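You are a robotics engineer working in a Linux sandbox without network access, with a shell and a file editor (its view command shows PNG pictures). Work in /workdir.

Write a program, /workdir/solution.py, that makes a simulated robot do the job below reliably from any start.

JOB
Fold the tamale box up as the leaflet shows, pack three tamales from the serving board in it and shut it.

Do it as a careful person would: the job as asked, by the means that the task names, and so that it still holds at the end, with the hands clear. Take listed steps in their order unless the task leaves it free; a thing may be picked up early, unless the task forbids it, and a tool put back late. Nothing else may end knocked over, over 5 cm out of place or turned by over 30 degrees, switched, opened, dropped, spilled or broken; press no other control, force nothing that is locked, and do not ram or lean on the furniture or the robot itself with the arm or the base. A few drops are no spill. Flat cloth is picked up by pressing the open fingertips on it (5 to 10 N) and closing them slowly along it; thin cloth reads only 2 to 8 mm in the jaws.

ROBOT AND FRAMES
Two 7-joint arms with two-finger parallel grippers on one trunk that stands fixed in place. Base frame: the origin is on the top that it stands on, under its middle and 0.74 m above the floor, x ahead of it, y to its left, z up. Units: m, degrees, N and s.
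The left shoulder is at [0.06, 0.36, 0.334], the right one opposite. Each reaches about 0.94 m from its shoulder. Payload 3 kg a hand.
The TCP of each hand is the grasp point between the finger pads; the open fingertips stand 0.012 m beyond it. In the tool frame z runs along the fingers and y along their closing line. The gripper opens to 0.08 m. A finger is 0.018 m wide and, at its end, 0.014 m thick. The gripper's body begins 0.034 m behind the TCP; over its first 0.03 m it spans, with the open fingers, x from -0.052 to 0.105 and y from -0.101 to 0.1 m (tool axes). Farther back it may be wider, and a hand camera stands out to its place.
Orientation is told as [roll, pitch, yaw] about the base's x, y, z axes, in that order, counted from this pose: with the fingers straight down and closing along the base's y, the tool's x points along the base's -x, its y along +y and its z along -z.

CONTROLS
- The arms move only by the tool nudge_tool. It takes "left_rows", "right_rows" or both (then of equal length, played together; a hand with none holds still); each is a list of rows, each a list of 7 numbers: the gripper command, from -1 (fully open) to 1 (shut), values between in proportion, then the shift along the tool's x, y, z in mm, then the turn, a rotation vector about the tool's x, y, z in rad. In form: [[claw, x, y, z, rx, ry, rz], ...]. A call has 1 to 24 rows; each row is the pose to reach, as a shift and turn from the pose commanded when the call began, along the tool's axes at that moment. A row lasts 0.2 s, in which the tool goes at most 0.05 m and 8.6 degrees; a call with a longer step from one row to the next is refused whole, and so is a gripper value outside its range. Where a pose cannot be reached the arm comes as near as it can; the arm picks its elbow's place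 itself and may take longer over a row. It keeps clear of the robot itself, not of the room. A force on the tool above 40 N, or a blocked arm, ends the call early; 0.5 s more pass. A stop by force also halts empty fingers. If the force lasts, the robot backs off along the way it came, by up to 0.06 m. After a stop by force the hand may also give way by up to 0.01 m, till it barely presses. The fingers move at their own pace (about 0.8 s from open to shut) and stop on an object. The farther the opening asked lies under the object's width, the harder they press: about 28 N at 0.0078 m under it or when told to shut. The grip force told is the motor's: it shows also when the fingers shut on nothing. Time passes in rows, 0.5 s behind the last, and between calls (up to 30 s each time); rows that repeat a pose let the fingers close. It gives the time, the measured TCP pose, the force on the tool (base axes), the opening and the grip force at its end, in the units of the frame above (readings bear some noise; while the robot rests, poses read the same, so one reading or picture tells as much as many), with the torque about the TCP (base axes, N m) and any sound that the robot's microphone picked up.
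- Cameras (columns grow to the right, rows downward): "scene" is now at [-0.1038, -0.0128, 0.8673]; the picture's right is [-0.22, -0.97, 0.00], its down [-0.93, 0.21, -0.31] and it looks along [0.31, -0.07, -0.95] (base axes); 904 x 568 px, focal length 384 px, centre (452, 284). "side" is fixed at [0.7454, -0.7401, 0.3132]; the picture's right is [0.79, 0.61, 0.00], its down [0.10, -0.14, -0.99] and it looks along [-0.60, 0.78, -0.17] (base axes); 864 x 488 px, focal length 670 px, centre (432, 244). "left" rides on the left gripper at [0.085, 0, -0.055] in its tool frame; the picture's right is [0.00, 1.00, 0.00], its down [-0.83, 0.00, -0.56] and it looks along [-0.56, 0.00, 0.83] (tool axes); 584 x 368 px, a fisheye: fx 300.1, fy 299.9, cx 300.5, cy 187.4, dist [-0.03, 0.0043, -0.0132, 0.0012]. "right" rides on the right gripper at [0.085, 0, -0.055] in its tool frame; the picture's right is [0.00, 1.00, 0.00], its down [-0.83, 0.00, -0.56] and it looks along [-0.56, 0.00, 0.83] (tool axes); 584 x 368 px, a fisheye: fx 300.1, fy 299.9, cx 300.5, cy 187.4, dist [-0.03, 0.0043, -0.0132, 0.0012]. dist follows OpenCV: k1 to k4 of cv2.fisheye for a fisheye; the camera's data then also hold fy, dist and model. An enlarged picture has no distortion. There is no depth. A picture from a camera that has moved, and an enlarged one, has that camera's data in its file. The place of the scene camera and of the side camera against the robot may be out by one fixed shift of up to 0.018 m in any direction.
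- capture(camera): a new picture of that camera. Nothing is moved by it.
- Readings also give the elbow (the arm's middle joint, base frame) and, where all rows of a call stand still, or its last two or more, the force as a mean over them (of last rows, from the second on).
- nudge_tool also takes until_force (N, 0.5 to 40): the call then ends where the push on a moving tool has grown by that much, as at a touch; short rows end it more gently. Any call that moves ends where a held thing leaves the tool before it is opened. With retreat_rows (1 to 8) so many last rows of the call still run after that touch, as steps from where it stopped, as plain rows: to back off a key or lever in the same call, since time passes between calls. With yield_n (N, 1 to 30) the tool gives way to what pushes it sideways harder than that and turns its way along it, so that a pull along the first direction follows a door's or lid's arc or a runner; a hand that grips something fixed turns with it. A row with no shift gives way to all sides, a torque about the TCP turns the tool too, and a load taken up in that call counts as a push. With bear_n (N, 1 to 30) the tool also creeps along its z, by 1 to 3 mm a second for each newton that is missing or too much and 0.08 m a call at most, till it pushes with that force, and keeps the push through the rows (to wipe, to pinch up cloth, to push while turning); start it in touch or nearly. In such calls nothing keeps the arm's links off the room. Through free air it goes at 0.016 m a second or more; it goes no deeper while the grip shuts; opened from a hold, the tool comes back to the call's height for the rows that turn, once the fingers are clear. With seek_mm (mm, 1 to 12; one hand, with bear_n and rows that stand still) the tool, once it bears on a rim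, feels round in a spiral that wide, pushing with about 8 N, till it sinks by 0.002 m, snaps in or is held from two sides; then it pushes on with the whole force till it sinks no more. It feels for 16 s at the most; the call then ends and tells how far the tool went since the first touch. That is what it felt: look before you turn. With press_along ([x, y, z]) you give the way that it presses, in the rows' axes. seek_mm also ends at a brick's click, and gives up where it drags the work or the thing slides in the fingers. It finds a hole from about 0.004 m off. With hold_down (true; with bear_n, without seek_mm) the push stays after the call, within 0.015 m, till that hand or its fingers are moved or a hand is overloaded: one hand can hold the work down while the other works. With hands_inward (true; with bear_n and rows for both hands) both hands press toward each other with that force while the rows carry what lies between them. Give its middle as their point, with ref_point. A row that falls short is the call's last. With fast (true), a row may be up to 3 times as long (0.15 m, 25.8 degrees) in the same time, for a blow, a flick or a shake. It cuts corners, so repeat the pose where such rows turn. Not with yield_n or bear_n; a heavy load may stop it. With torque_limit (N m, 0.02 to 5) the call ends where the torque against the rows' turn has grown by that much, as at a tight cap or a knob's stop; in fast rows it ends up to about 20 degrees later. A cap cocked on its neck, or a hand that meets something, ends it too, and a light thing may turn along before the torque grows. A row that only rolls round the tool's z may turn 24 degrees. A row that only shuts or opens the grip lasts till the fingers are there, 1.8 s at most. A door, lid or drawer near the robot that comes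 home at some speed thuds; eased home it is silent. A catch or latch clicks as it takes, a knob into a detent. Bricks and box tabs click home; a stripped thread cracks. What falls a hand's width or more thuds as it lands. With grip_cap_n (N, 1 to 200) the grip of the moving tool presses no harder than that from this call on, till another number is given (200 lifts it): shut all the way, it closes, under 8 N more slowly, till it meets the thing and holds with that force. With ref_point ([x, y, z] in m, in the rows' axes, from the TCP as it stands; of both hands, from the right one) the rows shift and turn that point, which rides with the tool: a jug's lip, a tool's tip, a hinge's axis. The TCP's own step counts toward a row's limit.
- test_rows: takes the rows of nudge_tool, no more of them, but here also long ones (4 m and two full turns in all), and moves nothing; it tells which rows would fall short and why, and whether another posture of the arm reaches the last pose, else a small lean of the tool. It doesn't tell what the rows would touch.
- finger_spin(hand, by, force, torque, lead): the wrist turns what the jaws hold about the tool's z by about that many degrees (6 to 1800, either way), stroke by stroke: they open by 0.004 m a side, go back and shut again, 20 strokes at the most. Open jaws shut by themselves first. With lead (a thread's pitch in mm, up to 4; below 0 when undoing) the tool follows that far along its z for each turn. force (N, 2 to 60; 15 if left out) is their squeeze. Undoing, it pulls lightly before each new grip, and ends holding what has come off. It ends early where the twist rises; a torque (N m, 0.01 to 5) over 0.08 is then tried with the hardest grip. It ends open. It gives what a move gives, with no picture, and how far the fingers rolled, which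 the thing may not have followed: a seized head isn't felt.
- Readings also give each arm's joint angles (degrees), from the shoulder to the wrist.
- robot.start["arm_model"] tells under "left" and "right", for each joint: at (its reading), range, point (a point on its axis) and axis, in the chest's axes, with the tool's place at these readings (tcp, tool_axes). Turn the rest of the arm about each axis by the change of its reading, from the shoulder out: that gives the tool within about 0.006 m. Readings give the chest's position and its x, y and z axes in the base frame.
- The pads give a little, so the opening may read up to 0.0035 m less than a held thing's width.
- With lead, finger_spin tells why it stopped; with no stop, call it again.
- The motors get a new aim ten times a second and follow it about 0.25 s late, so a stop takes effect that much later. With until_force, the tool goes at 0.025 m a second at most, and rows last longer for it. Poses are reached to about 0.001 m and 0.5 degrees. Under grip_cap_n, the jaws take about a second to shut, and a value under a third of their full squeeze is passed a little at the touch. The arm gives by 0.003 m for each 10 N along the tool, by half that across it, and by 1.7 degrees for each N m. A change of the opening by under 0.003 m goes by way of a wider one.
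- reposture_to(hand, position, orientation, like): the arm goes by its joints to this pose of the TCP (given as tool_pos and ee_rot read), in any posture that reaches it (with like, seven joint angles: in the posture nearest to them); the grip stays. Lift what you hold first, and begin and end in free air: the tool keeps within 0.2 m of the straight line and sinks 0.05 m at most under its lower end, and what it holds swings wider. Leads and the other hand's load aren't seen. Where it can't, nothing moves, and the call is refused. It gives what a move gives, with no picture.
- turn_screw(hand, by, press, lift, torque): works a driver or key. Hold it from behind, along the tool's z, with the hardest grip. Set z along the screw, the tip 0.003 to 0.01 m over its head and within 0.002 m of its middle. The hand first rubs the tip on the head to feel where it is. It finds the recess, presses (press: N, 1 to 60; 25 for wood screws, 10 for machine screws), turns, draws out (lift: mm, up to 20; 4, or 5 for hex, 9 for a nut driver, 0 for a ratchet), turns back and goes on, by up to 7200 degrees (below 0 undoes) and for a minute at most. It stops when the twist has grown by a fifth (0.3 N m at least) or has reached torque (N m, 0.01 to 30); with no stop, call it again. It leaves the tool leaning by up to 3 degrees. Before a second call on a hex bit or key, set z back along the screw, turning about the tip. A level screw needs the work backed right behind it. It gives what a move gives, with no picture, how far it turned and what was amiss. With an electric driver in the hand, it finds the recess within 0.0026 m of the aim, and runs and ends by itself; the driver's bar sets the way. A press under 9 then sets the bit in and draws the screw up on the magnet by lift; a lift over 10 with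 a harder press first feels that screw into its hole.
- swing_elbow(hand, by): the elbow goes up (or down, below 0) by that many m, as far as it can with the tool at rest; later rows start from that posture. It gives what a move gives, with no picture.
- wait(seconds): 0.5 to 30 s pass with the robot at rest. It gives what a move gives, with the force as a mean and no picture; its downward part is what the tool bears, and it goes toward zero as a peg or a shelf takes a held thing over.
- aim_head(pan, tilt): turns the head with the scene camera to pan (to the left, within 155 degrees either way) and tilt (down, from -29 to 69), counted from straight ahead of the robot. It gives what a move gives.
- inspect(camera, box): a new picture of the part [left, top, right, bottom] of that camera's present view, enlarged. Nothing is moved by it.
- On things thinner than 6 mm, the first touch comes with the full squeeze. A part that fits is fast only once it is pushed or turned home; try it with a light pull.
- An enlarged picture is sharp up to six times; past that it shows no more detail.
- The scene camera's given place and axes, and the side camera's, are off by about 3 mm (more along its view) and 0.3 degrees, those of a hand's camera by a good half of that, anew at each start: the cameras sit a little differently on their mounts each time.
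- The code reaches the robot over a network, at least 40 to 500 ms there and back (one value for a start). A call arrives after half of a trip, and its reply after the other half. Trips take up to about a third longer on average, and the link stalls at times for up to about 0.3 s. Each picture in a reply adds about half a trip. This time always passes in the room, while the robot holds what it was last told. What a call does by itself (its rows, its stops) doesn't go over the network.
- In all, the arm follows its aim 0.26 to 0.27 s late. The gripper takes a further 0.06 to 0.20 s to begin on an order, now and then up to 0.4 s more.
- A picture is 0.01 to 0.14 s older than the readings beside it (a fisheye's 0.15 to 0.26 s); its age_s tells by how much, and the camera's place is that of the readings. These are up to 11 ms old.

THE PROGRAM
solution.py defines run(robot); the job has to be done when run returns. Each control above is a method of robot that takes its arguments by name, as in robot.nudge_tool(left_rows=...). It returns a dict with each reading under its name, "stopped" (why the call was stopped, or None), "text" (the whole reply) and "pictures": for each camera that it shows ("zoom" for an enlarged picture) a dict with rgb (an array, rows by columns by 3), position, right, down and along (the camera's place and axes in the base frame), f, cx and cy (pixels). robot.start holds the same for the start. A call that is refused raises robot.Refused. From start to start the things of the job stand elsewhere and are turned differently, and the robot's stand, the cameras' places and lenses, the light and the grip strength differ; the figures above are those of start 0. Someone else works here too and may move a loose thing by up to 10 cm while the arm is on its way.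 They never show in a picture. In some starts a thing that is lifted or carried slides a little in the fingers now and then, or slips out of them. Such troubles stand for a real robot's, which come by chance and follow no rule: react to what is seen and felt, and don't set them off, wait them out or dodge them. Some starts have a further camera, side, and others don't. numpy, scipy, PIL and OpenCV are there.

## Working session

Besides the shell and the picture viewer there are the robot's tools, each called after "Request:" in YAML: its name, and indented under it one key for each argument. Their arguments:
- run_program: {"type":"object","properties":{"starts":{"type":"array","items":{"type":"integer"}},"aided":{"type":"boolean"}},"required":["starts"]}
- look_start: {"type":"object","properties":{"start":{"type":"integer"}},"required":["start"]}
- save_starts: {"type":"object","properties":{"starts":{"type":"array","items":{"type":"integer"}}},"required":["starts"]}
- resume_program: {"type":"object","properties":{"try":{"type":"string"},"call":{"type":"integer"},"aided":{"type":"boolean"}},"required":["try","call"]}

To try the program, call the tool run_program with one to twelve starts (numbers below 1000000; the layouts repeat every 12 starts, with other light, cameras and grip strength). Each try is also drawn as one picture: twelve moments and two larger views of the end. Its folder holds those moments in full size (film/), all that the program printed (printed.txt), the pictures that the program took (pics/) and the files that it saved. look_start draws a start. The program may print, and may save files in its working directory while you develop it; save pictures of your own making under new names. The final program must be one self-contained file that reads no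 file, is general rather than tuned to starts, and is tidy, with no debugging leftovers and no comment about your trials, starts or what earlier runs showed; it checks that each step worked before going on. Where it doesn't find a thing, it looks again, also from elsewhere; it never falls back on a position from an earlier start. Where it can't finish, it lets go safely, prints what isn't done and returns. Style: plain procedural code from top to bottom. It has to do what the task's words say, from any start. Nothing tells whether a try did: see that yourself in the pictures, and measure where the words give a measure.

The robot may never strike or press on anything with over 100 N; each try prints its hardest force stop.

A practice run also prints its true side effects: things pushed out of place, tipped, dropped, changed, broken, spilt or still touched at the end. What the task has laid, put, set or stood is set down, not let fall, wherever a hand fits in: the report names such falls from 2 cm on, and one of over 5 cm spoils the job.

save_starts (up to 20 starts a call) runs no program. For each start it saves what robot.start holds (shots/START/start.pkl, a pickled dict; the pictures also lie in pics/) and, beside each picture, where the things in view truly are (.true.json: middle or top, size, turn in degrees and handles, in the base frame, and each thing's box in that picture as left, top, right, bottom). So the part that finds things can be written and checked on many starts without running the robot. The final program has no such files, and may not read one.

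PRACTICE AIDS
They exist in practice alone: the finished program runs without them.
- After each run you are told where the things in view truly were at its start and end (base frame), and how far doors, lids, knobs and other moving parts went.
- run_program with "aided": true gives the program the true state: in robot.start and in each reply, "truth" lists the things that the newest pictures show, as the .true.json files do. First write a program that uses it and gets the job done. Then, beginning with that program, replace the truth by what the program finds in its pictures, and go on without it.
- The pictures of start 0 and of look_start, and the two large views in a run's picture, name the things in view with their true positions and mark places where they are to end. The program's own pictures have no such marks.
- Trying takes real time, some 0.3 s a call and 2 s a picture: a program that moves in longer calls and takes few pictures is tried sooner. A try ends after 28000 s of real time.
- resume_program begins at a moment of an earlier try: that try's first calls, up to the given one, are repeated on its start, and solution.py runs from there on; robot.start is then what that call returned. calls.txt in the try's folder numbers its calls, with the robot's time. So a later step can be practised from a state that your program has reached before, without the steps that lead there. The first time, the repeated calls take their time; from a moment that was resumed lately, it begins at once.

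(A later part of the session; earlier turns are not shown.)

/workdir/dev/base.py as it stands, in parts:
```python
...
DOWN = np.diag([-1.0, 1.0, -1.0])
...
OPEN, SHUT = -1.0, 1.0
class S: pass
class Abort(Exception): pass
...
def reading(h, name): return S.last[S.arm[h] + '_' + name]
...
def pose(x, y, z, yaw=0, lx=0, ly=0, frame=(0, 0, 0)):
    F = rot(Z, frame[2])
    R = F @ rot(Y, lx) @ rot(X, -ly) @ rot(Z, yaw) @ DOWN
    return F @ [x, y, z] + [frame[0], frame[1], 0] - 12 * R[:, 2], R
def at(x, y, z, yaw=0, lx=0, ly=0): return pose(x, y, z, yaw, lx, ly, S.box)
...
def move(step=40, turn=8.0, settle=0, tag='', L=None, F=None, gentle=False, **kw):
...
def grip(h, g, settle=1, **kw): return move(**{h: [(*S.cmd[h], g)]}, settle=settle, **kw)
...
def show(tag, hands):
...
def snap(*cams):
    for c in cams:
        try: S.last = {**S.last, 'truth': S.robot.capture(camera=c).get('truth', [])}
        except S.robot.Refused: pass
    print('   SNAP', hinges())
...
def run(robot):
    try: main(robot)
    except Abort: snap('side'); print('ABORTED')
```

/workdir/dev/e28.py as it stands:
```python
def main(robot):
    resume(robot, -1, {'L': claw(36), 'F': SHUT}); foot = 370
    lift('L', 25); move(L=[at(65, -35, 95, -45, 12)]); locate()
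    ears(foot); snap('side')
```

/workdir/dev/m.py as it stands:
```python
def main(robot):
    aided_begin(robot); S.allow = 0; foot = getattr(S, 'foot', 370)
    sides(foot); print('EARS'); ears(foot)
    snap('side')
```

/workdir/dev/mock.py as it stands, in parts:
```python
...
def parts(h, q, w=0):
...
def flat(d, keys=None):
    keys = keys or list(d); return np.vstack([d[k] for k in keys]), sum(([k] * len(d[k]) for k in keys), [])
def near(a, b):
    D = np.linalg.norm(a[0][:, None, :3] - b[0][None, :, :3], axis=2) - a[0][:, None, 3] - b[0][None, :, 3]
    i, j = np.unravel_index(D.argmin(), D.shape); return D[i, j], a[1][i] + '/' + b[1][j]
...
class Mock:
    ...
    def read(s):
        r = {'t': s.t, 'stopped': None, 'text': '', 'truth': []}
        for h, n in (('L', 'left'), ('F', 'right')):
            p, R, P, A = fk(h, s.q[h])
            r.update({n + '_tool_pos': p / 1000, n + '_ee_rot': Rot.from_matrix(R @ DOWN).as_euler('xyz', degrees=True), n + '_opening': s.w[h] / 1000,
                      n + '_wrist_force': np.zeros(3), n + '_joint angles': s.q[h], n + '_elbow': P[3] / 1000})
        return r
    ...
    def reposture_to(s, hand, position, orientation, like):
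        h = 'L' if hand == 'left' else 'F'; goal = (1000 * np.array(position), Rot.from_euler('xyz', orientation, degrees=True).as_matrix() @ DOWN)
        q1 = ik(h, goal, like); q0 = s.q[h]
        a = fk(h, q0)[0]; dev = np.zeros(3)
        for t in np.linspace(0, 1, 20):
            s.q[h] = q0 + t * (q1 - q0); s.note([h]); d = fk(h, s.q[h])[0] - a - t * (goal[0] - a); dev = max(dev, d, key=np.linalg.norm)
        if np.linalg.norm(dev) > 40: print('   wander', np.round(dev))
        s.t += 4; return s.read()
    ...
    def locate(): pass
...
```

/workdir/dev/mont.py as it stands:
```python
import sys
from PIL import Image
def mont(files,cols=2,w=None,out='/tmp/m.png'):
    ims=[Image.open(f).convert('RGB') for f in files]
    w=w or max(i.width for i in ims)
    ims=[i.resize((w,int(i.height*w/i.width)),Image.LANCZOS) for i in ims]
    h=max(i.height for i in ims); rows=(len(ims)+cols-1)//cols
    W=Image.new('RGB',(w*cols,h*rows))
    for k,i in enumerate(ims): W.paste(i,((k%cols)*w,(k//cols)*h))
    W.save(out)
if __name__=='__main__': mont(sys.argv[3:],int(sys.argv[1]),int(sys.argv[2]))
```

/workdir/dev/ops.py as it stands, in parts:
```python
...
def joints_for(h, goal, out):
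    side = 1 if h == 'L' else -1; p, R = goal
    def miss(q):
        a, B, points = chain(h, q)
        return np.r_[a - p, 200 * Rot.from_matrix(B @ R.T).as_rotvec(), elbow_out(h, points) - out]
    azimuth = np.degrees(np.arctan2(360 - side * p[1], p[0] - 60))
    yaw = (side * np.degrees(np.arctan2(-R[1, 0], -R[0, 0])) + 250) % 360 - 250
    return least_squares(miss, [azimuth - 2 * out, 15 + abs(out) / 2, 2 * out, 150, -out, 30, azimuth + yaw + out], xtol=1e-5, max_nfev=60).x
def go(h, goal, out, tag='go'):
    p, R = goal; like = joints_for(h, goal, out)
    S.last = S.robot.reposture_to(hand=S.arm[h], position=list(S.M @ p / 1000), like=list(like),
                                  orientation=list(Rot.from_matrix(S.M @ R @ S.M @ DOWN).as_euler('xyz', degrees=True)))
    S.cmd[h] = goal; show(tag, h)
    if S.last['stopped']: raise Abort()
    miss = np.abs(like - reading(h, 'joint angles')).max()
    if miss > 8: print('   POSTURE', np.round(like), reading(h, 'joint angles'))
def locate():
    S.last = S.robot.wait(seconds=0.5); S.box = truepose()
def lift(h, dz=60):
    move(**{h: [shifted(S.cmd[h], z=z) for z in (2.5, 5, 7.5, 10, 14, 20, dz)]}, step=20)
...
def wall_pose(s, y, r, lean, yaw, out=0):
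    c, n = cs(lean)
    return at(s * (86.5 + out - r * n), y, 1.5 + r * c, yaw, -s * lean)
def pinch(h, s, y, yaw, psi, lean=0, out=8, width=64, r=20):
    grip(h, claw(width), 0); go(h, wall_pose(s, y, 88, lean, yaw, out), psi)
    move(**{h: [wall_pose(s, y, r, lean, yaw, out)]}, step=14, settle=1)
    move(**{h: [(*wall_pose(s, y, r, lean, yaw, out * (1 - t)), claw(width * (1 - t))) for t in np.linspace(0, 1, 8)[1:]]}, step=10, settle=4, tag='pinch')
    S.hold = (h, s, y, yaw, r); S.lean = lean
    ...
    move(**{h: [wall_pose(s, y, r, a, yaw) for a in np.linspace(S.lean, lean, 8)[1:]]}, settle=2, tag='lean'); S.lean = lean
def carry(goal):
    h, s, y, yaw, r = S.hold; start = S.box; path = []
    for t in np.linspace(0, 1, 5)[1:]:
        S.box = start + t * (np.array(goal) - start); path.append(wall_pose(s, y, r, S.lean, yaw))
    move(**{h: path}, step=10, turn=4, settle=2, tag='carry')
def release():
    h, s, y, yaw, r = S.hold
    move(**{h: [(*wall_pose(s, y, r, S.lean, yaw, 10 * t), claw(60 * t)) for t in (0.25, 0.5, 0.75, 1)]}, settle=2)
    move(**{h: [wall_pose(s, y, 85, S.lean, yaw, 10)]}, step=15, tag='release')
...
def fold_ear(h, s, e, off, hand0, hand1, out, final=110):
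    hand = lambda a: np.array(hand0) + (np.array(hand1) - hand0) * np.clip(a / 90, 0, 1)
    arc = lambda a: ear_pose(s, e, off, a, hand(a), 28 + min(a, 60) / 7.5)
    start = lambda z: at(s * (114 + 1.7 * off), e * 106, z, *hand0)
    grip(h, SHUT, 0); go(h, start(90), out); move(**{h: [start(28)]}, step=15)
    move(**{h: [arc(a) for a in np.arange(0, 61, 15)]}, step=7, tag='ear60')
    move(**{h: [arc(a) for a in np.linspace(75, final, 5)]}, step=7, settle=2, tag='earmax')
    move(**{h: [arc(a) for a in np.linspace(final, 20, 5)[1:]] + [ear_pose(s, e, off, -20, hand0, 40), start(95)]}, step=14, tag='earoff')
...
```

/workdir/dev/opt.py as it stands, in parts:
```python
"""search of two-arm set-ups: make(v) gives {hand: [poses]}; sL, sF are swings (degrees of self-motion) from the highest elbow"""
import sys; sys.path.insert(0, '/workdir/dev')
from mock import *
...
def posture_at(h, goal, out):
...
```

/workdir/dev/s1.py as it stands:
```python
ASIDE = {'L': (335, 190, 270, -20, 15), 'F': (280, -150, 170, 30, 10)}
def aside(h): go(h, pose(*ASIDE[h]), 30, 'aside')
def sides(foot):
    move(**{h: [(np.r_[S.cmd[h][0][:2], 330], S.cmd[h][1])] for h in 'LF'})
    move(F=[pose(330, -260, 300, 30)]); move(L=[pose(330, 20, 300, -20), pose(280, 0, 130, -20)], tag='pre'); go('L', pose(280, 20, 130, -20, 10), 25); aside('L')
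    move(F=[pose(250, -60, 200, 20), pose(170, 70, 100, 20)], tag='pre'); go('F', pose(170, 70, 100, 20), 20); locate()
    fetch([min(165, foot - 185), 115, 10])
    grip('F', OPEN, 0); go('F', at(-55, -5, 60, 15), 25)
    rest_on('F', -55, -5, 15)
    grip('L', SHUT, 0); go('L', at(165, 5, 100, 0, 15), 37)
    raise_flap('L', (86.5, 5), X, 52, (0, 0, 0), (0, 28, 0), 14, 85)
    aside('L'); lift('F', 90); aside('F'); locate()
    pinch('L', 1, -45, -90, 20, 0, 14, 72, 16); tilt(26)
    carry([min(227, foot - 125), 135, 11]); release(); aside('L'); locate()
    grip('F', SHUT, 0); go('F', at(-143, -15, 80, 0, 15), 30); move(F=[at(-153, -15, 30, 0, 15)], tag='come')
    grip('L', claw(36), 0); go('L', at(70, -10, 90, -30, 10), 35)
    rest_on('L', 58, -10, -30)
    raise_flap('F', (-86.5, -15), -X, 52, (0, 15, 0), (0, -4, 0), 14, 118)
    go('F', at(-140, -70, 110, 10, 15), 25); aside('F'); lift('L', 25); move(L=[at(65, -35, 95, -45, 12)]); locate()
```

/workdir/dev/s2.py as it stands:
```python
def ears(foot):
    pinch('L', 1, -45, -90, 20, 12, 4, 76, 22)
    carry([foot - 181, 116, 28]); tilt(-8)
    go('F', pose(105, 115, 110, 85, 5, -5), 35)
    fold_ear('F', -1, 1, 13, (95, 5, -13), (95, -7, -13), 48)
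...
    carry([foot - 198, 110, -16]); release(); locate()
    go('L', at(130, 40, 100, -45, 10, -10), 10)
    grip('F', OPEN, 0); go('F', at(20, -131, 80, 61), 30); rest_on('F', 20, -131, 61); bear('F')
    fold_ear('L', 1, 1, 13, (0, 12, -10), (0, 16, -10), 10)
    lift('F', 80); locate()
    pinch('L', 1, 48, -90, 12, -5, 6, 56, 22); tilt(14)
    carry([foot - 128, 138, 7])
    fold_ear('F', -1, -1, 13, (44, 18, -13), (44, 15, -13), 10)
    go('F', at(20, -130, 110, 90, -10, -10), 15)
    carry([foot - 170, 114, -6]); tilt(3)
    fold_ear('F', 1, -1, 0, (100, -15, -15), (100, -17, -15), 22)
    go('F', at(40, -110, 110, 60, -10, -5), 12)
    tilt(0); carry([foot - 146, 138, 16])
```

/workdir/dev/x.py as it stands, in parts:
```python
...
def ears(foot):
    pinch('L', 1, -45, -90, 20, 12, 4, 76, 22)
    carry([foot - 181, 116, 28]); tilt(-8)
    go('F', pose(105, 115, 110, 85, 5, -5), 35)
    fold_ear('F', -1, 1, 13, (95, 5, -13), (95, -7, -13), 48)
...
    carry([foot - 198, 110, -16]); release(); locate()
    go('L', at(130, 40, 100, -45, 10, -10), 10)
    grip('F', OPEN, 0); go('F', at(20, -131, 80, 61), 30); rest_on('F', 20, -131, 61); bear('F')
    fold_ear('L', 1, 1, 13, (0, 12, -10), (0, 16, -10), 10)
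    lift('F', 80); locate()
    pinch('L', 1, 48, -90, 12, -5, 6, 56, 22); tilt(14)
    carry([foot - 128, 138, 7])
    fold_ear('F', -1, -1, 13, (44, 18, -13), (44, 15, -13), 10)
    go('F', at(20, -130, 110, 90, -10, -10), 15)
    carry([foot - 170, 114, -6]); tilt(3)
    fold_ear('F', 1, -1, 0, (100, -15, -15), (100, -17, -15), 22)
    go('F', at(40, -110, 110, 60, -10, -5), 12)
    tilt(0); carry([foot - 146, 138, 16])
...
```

```bash
cd /workdir; export OMP_NUM_THREADS=1; python3 - <<'E'
s=open('dev/s1.py').read()
s=s.replace("go('F', at(-140, -70, 110, 10, 15), 25); aside('F'); ","go('F', pose(55, 160, 115, 70, 3, -5), 42); ")
open('dev/s1.py','w').write(s)
s=open('dev/s2.py').read()
s=s.replace("    go('F', pose(105, 115, 110, 85, 5, -5), 35)\n","").replace("    go('F', pose(105, 115, 110, 85, 5, -5), 35); aside('F')\n","")
s=s.replace("pinch('L', 1, -45, -90, 20, 12","pinch('L', 1, -45, -90, 15, 12")
s=s.replace("    go('L', at(130, 40, 100, -45, 10, -10), 10)\n    grip('F', OPEN, 0); ","    go('L', pose(330, 170, 190, -30, 20), 10)\n    grip('F', OPEN, 0); go('F', pose(150, 70, 110, 50), 30); ")
open('dev/s2.py','w').write(s)
s=open('dev/e28.py').read()
s=s.replace("    lift('L', 25)","    go('F', pose(130, 40, 110, 20, 12), 25); go('F', pose(55, 160, 115, 70, 3, -5), 42); lift('L', 25)")
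open('dev/e28.py','w').write(s)
E
cat dev/s1.py dev/s2.py dev/m.py > dev/x.py; python3 dev/mock.py x 370 | cut -c1-200 | tail -n +6;  cat dev/base.py dev/ops.py dev/x.py dev/e28.py > solution.py
```

```text
up       t=152 F[150,105,41] q[38,29,35,138,-54,25,108] !! arms=33(hand/hand)
EARS
go       t=169 L[304,104,99] q[-49,15,86,161,-70,25,24] !! arms=30(l7/wrist) Lself=46(strip/l2)
         t=171 L[317,107,35] q[-21,29,54,154,-94,30,40] !! arms=31(l7/wrist)
carry    t=177 L[280,114,35] q[-20,27,57,157,-89,33,58] !! arms=14(l7/wrist)
lean     t=179 L[291,119,35] q[-35,35,58,157,-72,25,28] !! arms=26(l7/wrist)
carry    t=200 L[247,42,35] q[-21,45,63,149,-70,39,-3] !! arms=31(wrist/wrist)
         t=202 L[257,39,35] q[-22,46,63,148,-69,40,-4] !! arms=32(wrist/wrist)
release  t=204 L[265,36,98] q[-34,42,78,151,-58,46,-11] !! arms=21(l7/fore)
   wander [  4. 104. -96.]
go       t=208 L[334,170,201] q[62,-18,-33,155,1,58,1] !! arms=17(wrist/wrist) Lleaf=3(hand)
   wander [ 13.  48. -28.]
carry    t=312 L[294,208,36] q[23,11,-5,169,-57,-1,1] !! Llim=5(j4)
```

```bash
cd /workdir; export OMP_NUM_THREADS=1; python3 - <<'E'
s=open('dev/s1.py').read()
s=s.replace("go('F', pose(55, 160, 115, 70, 3, -5), 42); ","go('F', pose(130, 0, 110, 30, 15), 20); aside('F'); ")
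open('dev/s1.py','w').write(s)
s=open('dev/e28.py').read()
s=s.replace("go('F', pose(130, 40, 110, 20, 12), 25); go('F', pose(55, 160, 115, 70, 3, -5), 42); ","")
open('dev/e28.py','w').write(s)
s=open('dev/ops.py').read()
i=s.index('def carry'); j=s.index('def release')
s=s[:i]+'''def carry(goal, lean=None):
    h, s, y, yaw, r = S.hold; start = S.box; path = []; lean = S.lean if lean is None else lean
    for t in np.linspace(0, 1, 7)[1:]:
        S.box = start + t * (np.array(goal) - start); path.append(wall_pose(s, y, r, S.lean + t * (lean - S.lean), yaw))
    move(**{h: path}, step=10, turn=4, settle=2, tag='carry'); S.lean = lean
'''+s[j:]
open('dev/ops.py','w').write(s)
E
cat > dev/s2.py <<'E'
def ears(foot):
    pinch('L', 1, 48, -90, 5, 14, 4, 76, 22)
    carry([foot - 128, 138, 7])
    fold_ear('F', -1, -1, 13, (44, 18, -13), (44, 15, -13), 10)
    go('F', at(20, -130, 110, 90, -10, -10), 15)
    carry([foot - 170, 114, -6], 3)
    fold_ear('F', 1, -1, 0, (100, -15, -15), (100, -17, -15), 22)
    go('F', at(40, -110, 110, 60, -10, -5), 12)
    carry([foot - 146, 132, 16], 0)
E
cat dev/s1.py dev/s2.py dev/m.py > dev/x.py; python3 dev/mock.py x 370 v| cut -c1-200 | sed -n '/EARS/,$p';  cat dev/base.py dev/ops.py dev/x.py dev/e28.py > solution.py
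```

```text
EARS
   wander [-29.  73. -84.]
go       t=173 L[283,195,99] q[54,-10,-30,174,-79,13,22] !! Lself=24(strip/l2) Llim=-0(j4)
         t=175 L[299,198,34] q[50,15,-23,158,-123,4,72] !! Lself=30(strip/l2) Llim=2(j4)
pinch    t=179 L[295,197,34] q[50,14,-23,158,-123,4,73]  
carry    t=181 L[314,195,34] q[49,16,-23,155,-127,2,71]  
   wander [-35.  28. -10.]
go       t=186 F[124,14,101] q[-1,10,78,160,44,16,-15]  
ear60    t=192 F[190,38,47] q[23,24,44,151,27,9,-12]  
earmax   t=194 F[189,70,47] q[30,25,38,147,24,10,-8]  
earoff   t=198 F[124,14,106] q[-4,8,82,160,48,18,-17]  
go       t=202 F[276,9,122] q[-20,16,69,153,-66,15,11]  
carry    t=205 L[289,153,35] q[70,25,-39,148,-121,-17,61]  
go       t=210 F[299,-6,101] q[-21,24,65,150,-99,22,38]  
ear60    t=215 F[240,16,47] q[-7,38,61,149,-113,36,54]  
earmax   t=217 F[241,48,47] q[-3,41,60,144,-110,39,52]  
earoff   t=221 F[299,-6,106] q[-22,23,67,151,-97,21,37]  
go       t=225 F[226,0,122] q[-28,12,87,157,-57,23,56]  
carry    t=228 L[294,202,36] q[64,25,-43,153,-116,-19,67]  
```

```bash
cd /workdir; export OMP_NUM_THREADS=1; python3 - <<'E'
s=open('dev/s2.py').read()
s=s.replace("    pinch('L', 1, 48, -90, 5, 14, 4, 76, 22)\n    carry([foot - 128, 138, 7])","    pinch('L', 1, -50, -90, 15, 12, 4, 76, 22)\n    carry([foot - 175, 70, -8], 0); release(); locate()\n    pinch('L', 1, 48, -90, 15, 0, 6, 60, 22)\n    carry([foot - 128, 138, 7], 14)")
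open('dev/s2.py','w').write(s)
E
cat dev/s1.py dev/s2.py dev/m.py > dev/x.py; python3 dev/mock.py x 370 | cut -c1-200 | sed -n '/EARS/,$p';  cat dev/base.py dev/ops.py dev/x.py dev/e28.py > solution.py
```

```text
EARS
carry    t=182 L[274,8,35] q[-13,42,59,145,-75,36,12] !! arms=25(l7/hand)
         t=184 L[284,7,35] q[-13,42,58,144,-75,36,10] !! arms=25(l7/hand)
release  t=186 L[284,7,98] q[-26,36,74,148,-62,39,2] !! arms=25(l7/hand)
         t=187 L[284,7,98] q[-26,36,74,148,-62,39,2] !! arms=25(l7/hand)
go       t=191 L[293,105,101] q[-54,15,91,163,-42,23,-21] !! arms=25(l7/hand)
   wander [-35.  28. -10.]
```

```bash
cd /workdir; export OMP_NUM_THREADS=1; sed -i "s/'F': (280, -150, 170, 30, 10)/'F': (335, -230, 190, 30, 12)/" dev/s1.py; sed -i "s/    lift('L', 25)/    aside('F'); lift('L', 25)/" dev/e28.py; cat dev/s1.py dev/s2.py dev/m.py > dev/x.py; python3 dev/mock.py x 370 | cut -c1-200 | sed -n '/EARS/,$p';  cat dev/base.py dev/ops.py dev/x.py dev/e28.py > solution.py
```

```text
EARS
   wander [-21.  56. -10.]
```

Request:
resume_program:
  try: "044_start7"
  call: 66
  aided: true

```text
start 7: the program crashed; ended at 157 s after 7 calls; force stops 1, the hardest at 40 N; side effects: none; picture: runs/050_start7/film.png
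truly, at the start (base frame, m): tamale box middle [0.139, -0.133, 0.002], turned 174.0 degrees; tamale middle [0.146, 0.195, 0.022], turned -180.0 degrees; tamale box inside top [0.139, -0.135, 0.003], turned 174.0 degrees; tamale middle [0.228, 0.195, 0.022], turned -175.0 degrees; tamale middle [0.064, 0.195, 0.022], turned 175.0 degrees; box leaflet middle [0.466, -0.182, 0.133], turned -87.0 degrees; door lever middle [0.772, 0.612, 0.281], turned to -0.0 degrees (shut 0.0, open 40.0); tamale box left front ear middle [0.261, -0.045, 0.002], turned to -0.0 degrees (shut 90.0, open 0.0); serving board middle [0.146, 0.195, 0.006], turned -90.0 degrees; tamale box left side middle [0.252, -0.144, 0.002], turned to -0.0 degrees (shut 90.0, open 0.0)
truly, at the end (base frame, m): tamale box middle [0.21, -0.132, 0.002], turned 171.0 degrees; tamale middle [0.146, 0.195, 0.022], turned -180.0 degrees; tamale box inside top [0.21, -0.134, 0.003], turned 171.0 degrees; tamale middle [0.228, 0.195, 0.022], turned -175.0 degrees; tamale middle [0.064, 0.195, 0.022], turned 175.0 degrees; tamale box left side middle [0.307, -0.147, 0.025], turned to 62.8 degrees (shut 90.0, open 0.0); tamale box left front ear middle [0.322, -0.048, 0.025], turned to 0.0 degrees (shut 90.0, open 0.0); tamale box front wall middle [0.225, -0.033, 0.002], turned to 0.1 degrees (shut 90.0, open 0.0); tamale box wall top middle [0.229, -0.003, 0.002], turned to 0.4 degrees (shut 90.0, open 0.0); tamale box left back ear middle [0.293, -0.246, 0.025], turned to 0.0 degrees (shut 90.0, open 0.0); tamale box inner wall middle [0.233, 0.026, 0.002], turned to -0.0 degrees (shut 90.0, open 0.0); tamale box back wall middle [0.195, -0.232, 0.002], turned to -0.0 degrees (shut 90.0, open 0.0);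 tamale box right side middle [0.111, -0.117, 0.025], turned to 59.5 degrees (shut 90.0, open 0.0); box leaflet middle [0.466, -0.182, 0.133], turned -87.0 degrees; tamale box right front ear middle [0.126, -0.019, 0.024], turned to 0.1 degrees (shut 90.0, open 0.0); tamale box right back ear middle [0.096, -0.216, 0.024], turned to 0.0 degrees (shut 90.0, open 0.0)
truly, parts that move: door lever turns from 0 (shut) to 40 (open) degrees: -0 at the start, -0 to -0 on the way, -0 at the end; tamale box left front ear turns from 90 (shut) to 0 (open) degrees: -0 at the start, -0 to -0 on the way, 0 at the end; tamale box left side turns from 90 (shut) to 0 (open) degrees: -0 at the start, -0 to 62.8 on the way, 62.8 at the end; tamale box front wall turns from 90 (shut) to 0 (open) degrees: 0.1 at the start, 0.1 to 0.1 on the way, 0.1 at the end; tamale box left back ear turns from 90 (shut) to 0 (open) degrees: 0 at the start, 0 to 0 on the way, 0 at the end; tamale box back wall turns from 90 (shut) to 0 (open) degrees: 0 at the start, 0 to 0 on the way, -0 at the end; tamale box wall top turns from 90 (shut) to 0 (open) degrees: 0.4 at the start, 0.4 to 0.4 on the way, 0.4 at the end; tamale box inner wall turns from 90 (shut) to 0 (open) degrees: -0 at the start, -0 to -0 on the way, -0 at the end
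aside t=151 F=[67.1 -377.0 189.8] e=[0.2 0.1 -0.2] f=[-0.5 0.3 -0.3] q4,5=161,-30  | Fs=63 Ns=60 box=[210.0 132.0 9.0]
Traceback (most recent call last):
  File "solution.py", line 136, in run
    try: main(robot)
         ~~~~^^^^^^^
  File "solution.py", line 299, in main
    ears(foot); snap('side')
    ~~~~^^^^^^
  File "solution.py", line 282, in ears
    pinch('L', 1, -50, -90, 15, 12, 4, 76, 22)
    ~~~~~^^^^^^^^^^^^^^^^^^^^^^^^^^^^^^^^^^^^^
  File "solution.py", line 233, in pinch
    grip(h, claw(width), 0); go(h, wall_pose(s, y, 88, lean, yaw, out), psi)
                             ~~^^^^^^^^^^^^^^^^^^^^^^^^^^^^^^^^^^^^^^^^^^^^^
  File "solution.py", line 159, in go
    S.last = S.robot.reposture_to(hand=S.arm[h], position=list(S.M @ p / 1000), like=list(like),
             ~~~~~~~~~~~~~~~~~~~~^^^^^^^^^^^^^^^^^^^^^^^^^^^^^^^^^^^^^^^^^^^^^^^^^^^^^^^^^^^^^^^
Refused: it found no way there; nothing moved
```

```bash
cd /workdir; export OMP_NUM_THREADS=1; python3 - <<'E'
s=open('dev/ops.py').read()
i=s.index('def go('); j=s.index('def locate')
s=s[:i]+'''def go(h, goal, out, tag=''):
    p, R = goal; like = joints_for(h, goal, out)
    for k in range(2):
        try:
            S.last = S.robot.reposture_to(hand=S.arm[h], position=list(S.M @ p / 1000), like=list(like),
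                                          orientation=list(Rot.from_matrix(S.M @ R @ S.M @ DOWN).as_euler('xyz', degrees=True)))
            break
        except S.robot.Refused:
            print('   REFUSED', h, [int(v) for v in reading(h, 'joint angles')], [int(v) for v in like])
            if k == 0: move(**{h: [goal]}, step=25, turn=6, settle=1)
    S.cmd[h] = goal; show(tag, h)
    if S.last['stopped']: raise Abort()
    miss = np.abs(like - reading(h, 'joint angles')).max()
    if miss > 8: print('   POSTURE', [int(v) for v in like], [int(v) for v in reading(h, 'joint angles')])
'''+s[j:]
open('dev/ops.py','w').write(s)
s=open('dev/base.py').read()
s=s.replace("    except Abort: snap('side'); print('ABORTED')","    except Abort: snap('side'); print('ABORTED')\n    except robot.Refused as e: print('REFUSED', e)")
open('dev/base.py','w').write(s)
E
cat dev/base.py dev/ops.py dev/x.py dev/e28.py > solution.py
```

```text
(no output)
```

Request:
resume_program:
  try: "044_start7"
  call: 66
  aided: true

```text
start 7: the program ran to its end; ended at 234 s after 37 calls; force stops 1, the hardest at 40 N; side effects: tamale box left side is still touched; picture: runs/051_start7/film.png
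truly, at the start (base frame, m): tamale box middle [0.139, -0.133, 0.002], turned 174.0 degrees; tamale middle [0.146, 0.195, 0.022], turned -180.0 degrees; tamale box inside top [0.139, -0.135, 0.003], turned 174.0 degrees; tamale middle [0.228, 0.195, 0.022], turned -175.0 degrees; tamale middle [0.064, 0.195, 0.022], turned 175.0 degrees; box leaflet middle [0.466, -0.182, 0.133], turned -87.0 degrees; door lever middle [0.772, 0.612, 0.281], turned to -0.0 degrees (shut 0.0, open 40.0); tamale box left front ear middle [0.261, -0.045, 0.002], turned to -0.0 degrees (shut 90.0, open 0.0); serving board middle [0.146, 0.195, 0.006], turned -90.0 degrees; tamale box left side middle [0.252, -0.144, 0.002], turned to -0.0 degrees (shut 90.0, open 0.0)
truly, at the end (base frame, m): tamale box middle [0.223, -0.131, 0.002], turned 164.0 degrees; tamale middle [0.146, 0.195, 0.022], turned -180.0 degrees; tamale box inside top [0.223, -0.133, 0.003], turned 164.0 degrees; tamale middle [0.228, 0.195, 0.022], turned -175.0 degrees; tamale middle [0.064, 0.195, 0.022], turned 175.0 degrees; tamale box left side middle [0.306, -0.155, 0.028], turned to 89.6 degrees (shut 90.0, open 0.0); tamale box left back ear middle [0.279, -0.251, 0.028], turned to 0.0 degrees (shut 90.0, open 0.0); tamale box right front ear middle [0.17, -0.031, 0.039], turned to 67.5 degrees (shut 90.0, open 0.0); tamale box back wall middle [0.195, -0.228, 0.002], turned to 0.1 degrees (shut 90.0, open 0.0); tamale box wall top middle [0.259, -0.006, 0.002], turned to 0.4 degrees (shut 90.0, open 0.0); tamale box front wall middle [0.251, -0.034, 0.002], turned to 0.0 degrees (shut 90.0, open 0.0); tamale box inner wall middle [0.267, 0.023, 0.002], turned to -0.0 degrees (shut 90.0, open 0.0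); tamale box left front ear middle [0.301, -0.072, 0.028], turned to 74.6 degrees (shut 90.0, open 0.0); tamale box left lid wing middle [0.266, -0.351, 0.002], turned to 0.1 degrees (shut 90.0, open 0.0); box leaflet middle [0.466, -0.182, 0.133], turned -87.0 degrees; tamale box lid middle [0.169, -0.32, 0.002], turned to -0.0 degrees (shut 90.0, open 0.0)
truly, parts that move: door lever turns from 0 (shut) to 40 (open) degrees: -0 at the start, -0 to -0 on the way, -0 at the end; tamale box left front ear turns from 90 (shut) to 0 (open) degrees: -0 at the start, -0 to 144.4 on the way, 74.6 at the end; tamale box left side turns from 90 (shut) to 0 (open) degrees: -0 at the start, -0 to 104.2 on the way, 89.6 at the end; tamale box front wall turns from 90 (shut) to 0 (open) degrees: 0.1 at the start, 0 to 0.5 on the way, 0 at the end; tamale box left back ear turns from 90 (shut) to 0 (open) degrees: 0 at the start, 0 to 0 on the way, 0 at the end; tamale box back wall turns from 90 (shut) to 0 (open) degrees: 0 at the start, -0.1 to 0.2 on the way, 0.1 at the end; tamale box wall top turns from 90 (shut) to 0 (open) degrees: 0.4 at the start, 0.4 to 0.4 on the way, 0.4 at the end; tamale box inner wall turns from 90 (shut) to 0 (open) degrees: -0 at the start, -0 to -0 on the way, -0 at the end
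aside t=151 F=[67.1 -377.0 189.8] e=[0.2 0.1 -0.2] f=[-0.5 0.3 -0.3] q4,5=161,-30  | Fs=63 Ns=60 box=[210.0 132.0 9.0]
   REFUSED L [-57, 53, 84, 157, -64, 52, 50] [-47, 14, 88, 161, -69, 25, 25]
   REFUSED L [-48, 44, 87, 160, -87, 52, 31] [-47, 14, 88, 161, -69, 25, 25]
   POSTURE [-47, 14, 88, 161, -69, 25, 25] [-48, 44, 87, 160, -87, 52, 31]
pinch t=170 L=[83.0 -50.3 22.8] e=[1.0 -0.3 -0.3] f=[0.0 -0.1 0.2] q4,5=155,-101  | Fs=101 Ns=59 box=[211.0 129.0 9.0]
carry t=173 L=[87.5 -50.6 23.6] e=[1.0 -0.6 0.1] f=[-0.1 -0.0 -0.0] q4,5=143,-86  | Fs=89 Ns=59 box=[195.0 66.0 -8.0]
release t=177 L=[98.0 -50.0 87.8] e=[1.5 -0.0 1.3] f=[-0.3 0.4 0.1] q4,5=145,-75  | Fs=64 Ns=59 box=[193.0 67.0 -8.0]
pinch t=191 L=[86.5 48.0 24.3] e=[-0.0 0.0 0.8] f=[0.7 1.5 7.1] q4,5=157,-68  | Fs=90 Ns=59 box=[193.0 66.0 -8.0]
carry t=194 L=[80.4 47.2 23.7] e=[-0.8 -0.8 0.8] f=[-0.8 -0.8 3.6] q4,5=160,-112  | Fs=104 Ns=59 box=[241.0 137.0 7.0]
ear60 t=204 F=[-67.5 -90.3 35.2] e=[-1.0 -0.3 -0.8] f=[-2.0 -1.4 -1.4] q4,5=151,26  | Fs=104 Nfe=84 Ns=86 box=[242.0 137.0 7.0]
earmax t=206 F=[-63.9 -57.3 35.9] e=[-0.1 0.8 -0.1] f=[0.1 -0.5 0.5] q4,5=146,23  | Fs=104 Nfe=132 Ns=64 box=[242.0 137.0 7.0]
earoff t=210 F=[-137.3 -108.0 94.4] e=[-1.2 -2.0 -0.6] f=[1.1 -0.3 0.8] q4,5=160,48  | Fs=104 Nfe=68 Ns=56 box=[242.0 137.0 7.0]
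carry t=216 L=[84.3 47.8 24.3] e=[-1.1 -0.2 0.8] f=[1.3 1.6 6.2] q4,5=161,-82  | Fs=93 Nfe=68 box=[199.0 114.0 -6.0]
ear60 t=223 F=[53.1 -90.8 35.2] e=[-0.5 -0.8 -0.8] f=[1.2 -0.9 0.5] q4,5=148,-112  | Ffe=72 Fs=92 Nfe=68 box=[196.0 116.0 -7.0]
earmax t=226 F=[51.8 -57.9 36.2] e=[1.0 0.1 0.2] f=[2.3 -1.9 4.4] q4,5=144,-109  | Ffe=144 Fs=92 Nfe=82 Ns=56 box=[196.0 116.0 -7.0]
earoff t=229 F=[114.1 -107.3 95.2] e=[0.1 -1.3 0.2] f=[0.2 0.9 0.0] q4,5=150,-97  | Ffe=101 Fs=92 Ns=56 box=[198.0 114.0 -6.0]
carry t=233 L=[85.8 48.2 24.1] e=[-0.7 0.2 0.6] f=[-0.3 -1.3 8.1] q4,5=165,-75  | Ffe=75 Fs=90 Nfe=68 Ns=56 box=[223.0 131.0 16.0]
   SNAP Ffe=75 Fs=90 Nfe=68 box=[223.0 131.0 16.0]
```

```bash
cd /workdir; export OMP_NUM_THREADS=1; cat > /tmp/t.py <<'E'
import sys; sys.path.insert(0,'/workdir/dev')
exec(open('/workdir/dev/opt.py').read())
ns={}; exec(''.join(open('/workdir/dev/e29.py').readlines()[:3]),ns)
def rep(tag,q):
    q=np.array(q,float); d=parts('L',q); P=fk('L',q)[2]
    print(tag,np.round(q).astype(int).tolist(), *[f"{a}/{b}={near(flat(d,[a]),flat(d,[b]))[0]:.0f}" for a,b in (('strip','l2'),('strip','l3'),('strip','col'),('wrist','l2'),('wrist','col'),('l7','col'),('hand','col'))])
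for c,v in ns['A']: rep(c,posture_at('L',pose(*v[:6]),v[6]))
rep('NO',[-47, 14, 88, 161, -69, 25, 25]); rep('st',[-48, 44, 87, 160, -87, 52, 31]); rep('st',[-57, 53, 84, 157, -64, 52, 50]); rep('ok',[-49,20,90,163,-50,26,7]); rep('ok',[-54,15,91,163,-42,23,-21]);rep('ok',[-62,35,86,161,-51,38,48])
E
python3 /tmp/t.py; python3 dev/mont.py 2 760 runs/051_start7/pics/*[1-9]_side.png runs/051_start7/film/$(ls runs/051_start7/film | tail -1); ls runs/051_start7/pics; tail -2 runs/051_start7/calls.txt
```

```text
27 [-68, 21, 92, 164, -81, 19, -10] strip/l2=27 strip/l3=59 strip/col=83 wrist/l2=40 wrist/col=92 l7/col=189 hand/col=178
29 [-59, 40, 96, 164, -76, 50, 40] strip/l2=29 strip/l3=60 strip/col=84 wrist/l2=42 wrist/col=96 l7/col=210 hand/col=156
33 [-54, 44, 95, 163, -79, 46, 27] strip/l2=33 strip/l3=62 strip/col=88 wrist/l2=46 wrist/col=101 l7/col=212 hand/col=181
36 [-54, 48, 93, 163, -79, 52, 33] strip/l2=36 strip/l3=64 strip/col=91 wrist/l2=49 wrist/col=104 l7/col=217 hand/col=173
39 [-73, 34, 93, 164, -65, 37, -25] strip/l2=39 strip/l3=67 strip/col=93 wrist/l2=49 wrist/col=103 l7/col=220 hand/col=172
41 [-62, 41, 93, 163, -67, 48, 65] strip/l2=41 strip/l3=68 strip/col=96 wrist/l2=52 wrist/col=107 l7/col=221 hand/col=162
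47 [-68, 47, 96, 161, -75, 54, 40] strip/l2=47 strip/l3=70 strip/col=101 wrist/l2=59 wrist/col=114 l7/col=230 hand/col=177
50 [-54, 35, 95, 162, -64, 48, 17] strip/l2=50 strip/l3=74 strip/col=104 wrist/l2=61 wrist/col=115 l7/col=227 hand/col=175
53 [-71, 21, 105, 164, -55, 28, 53] strip/l2=53 strip/l3=73 strip/col=99 wrist/l2=59 wrist/col=107 l7/col=224 hand/col=175
56 [-60, 43, 92, 159, -71, 51, 90] strip/l2=56 strip/l3=76 strip/col=110 wrist/l2=68 wrist/col=125 l7/col=239 hand/col=204
NO [-47, 14, 88, 161, -69, 25, 25] strip/l2=48 strip/l3=73 strip/col=104 wrist/l2=60 wrist/col=114 l7/col=225 hand/col=197
st [-48, 44, 87, 160, -87, 52, 31] strip/l2=46 strip/l3=69 strip/col=102 wrist/l2=61 wrist/col=115 l7/col=221 hand/col=192
st [-57, 53, 84, 157, -64, 52, 50] strip/l2=72 strip/l3=87 strip/col=126 wrist/l2=85 wrist/col=142 l7/col=250 hand/col=181
ok [-49, 20, 90, 163, -50, 26, 7] strip/l2=58 strip/l3=82 strip/col=111 wrist/l2=64 wrist/col=118 l7/col=235 hand/col=186
ok [-54, 15, 91, 163, -42, 23, -21] strip/l2=68 strip/l3=90 strip/col=121 wrist/l2=72 wrist/col=125 l7/col=241 hand/col=205
ok [-62, 35, 86, 161, -51, 38, 48] strip/l2=65 strip/l3=87 strip/col=120 wrist/l2=73 wrist/col=129 l7/col=238 hand/col=173
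135_side.json
135_side.png
100 233.4 s nudge_tool
101 233.5 s capture
```

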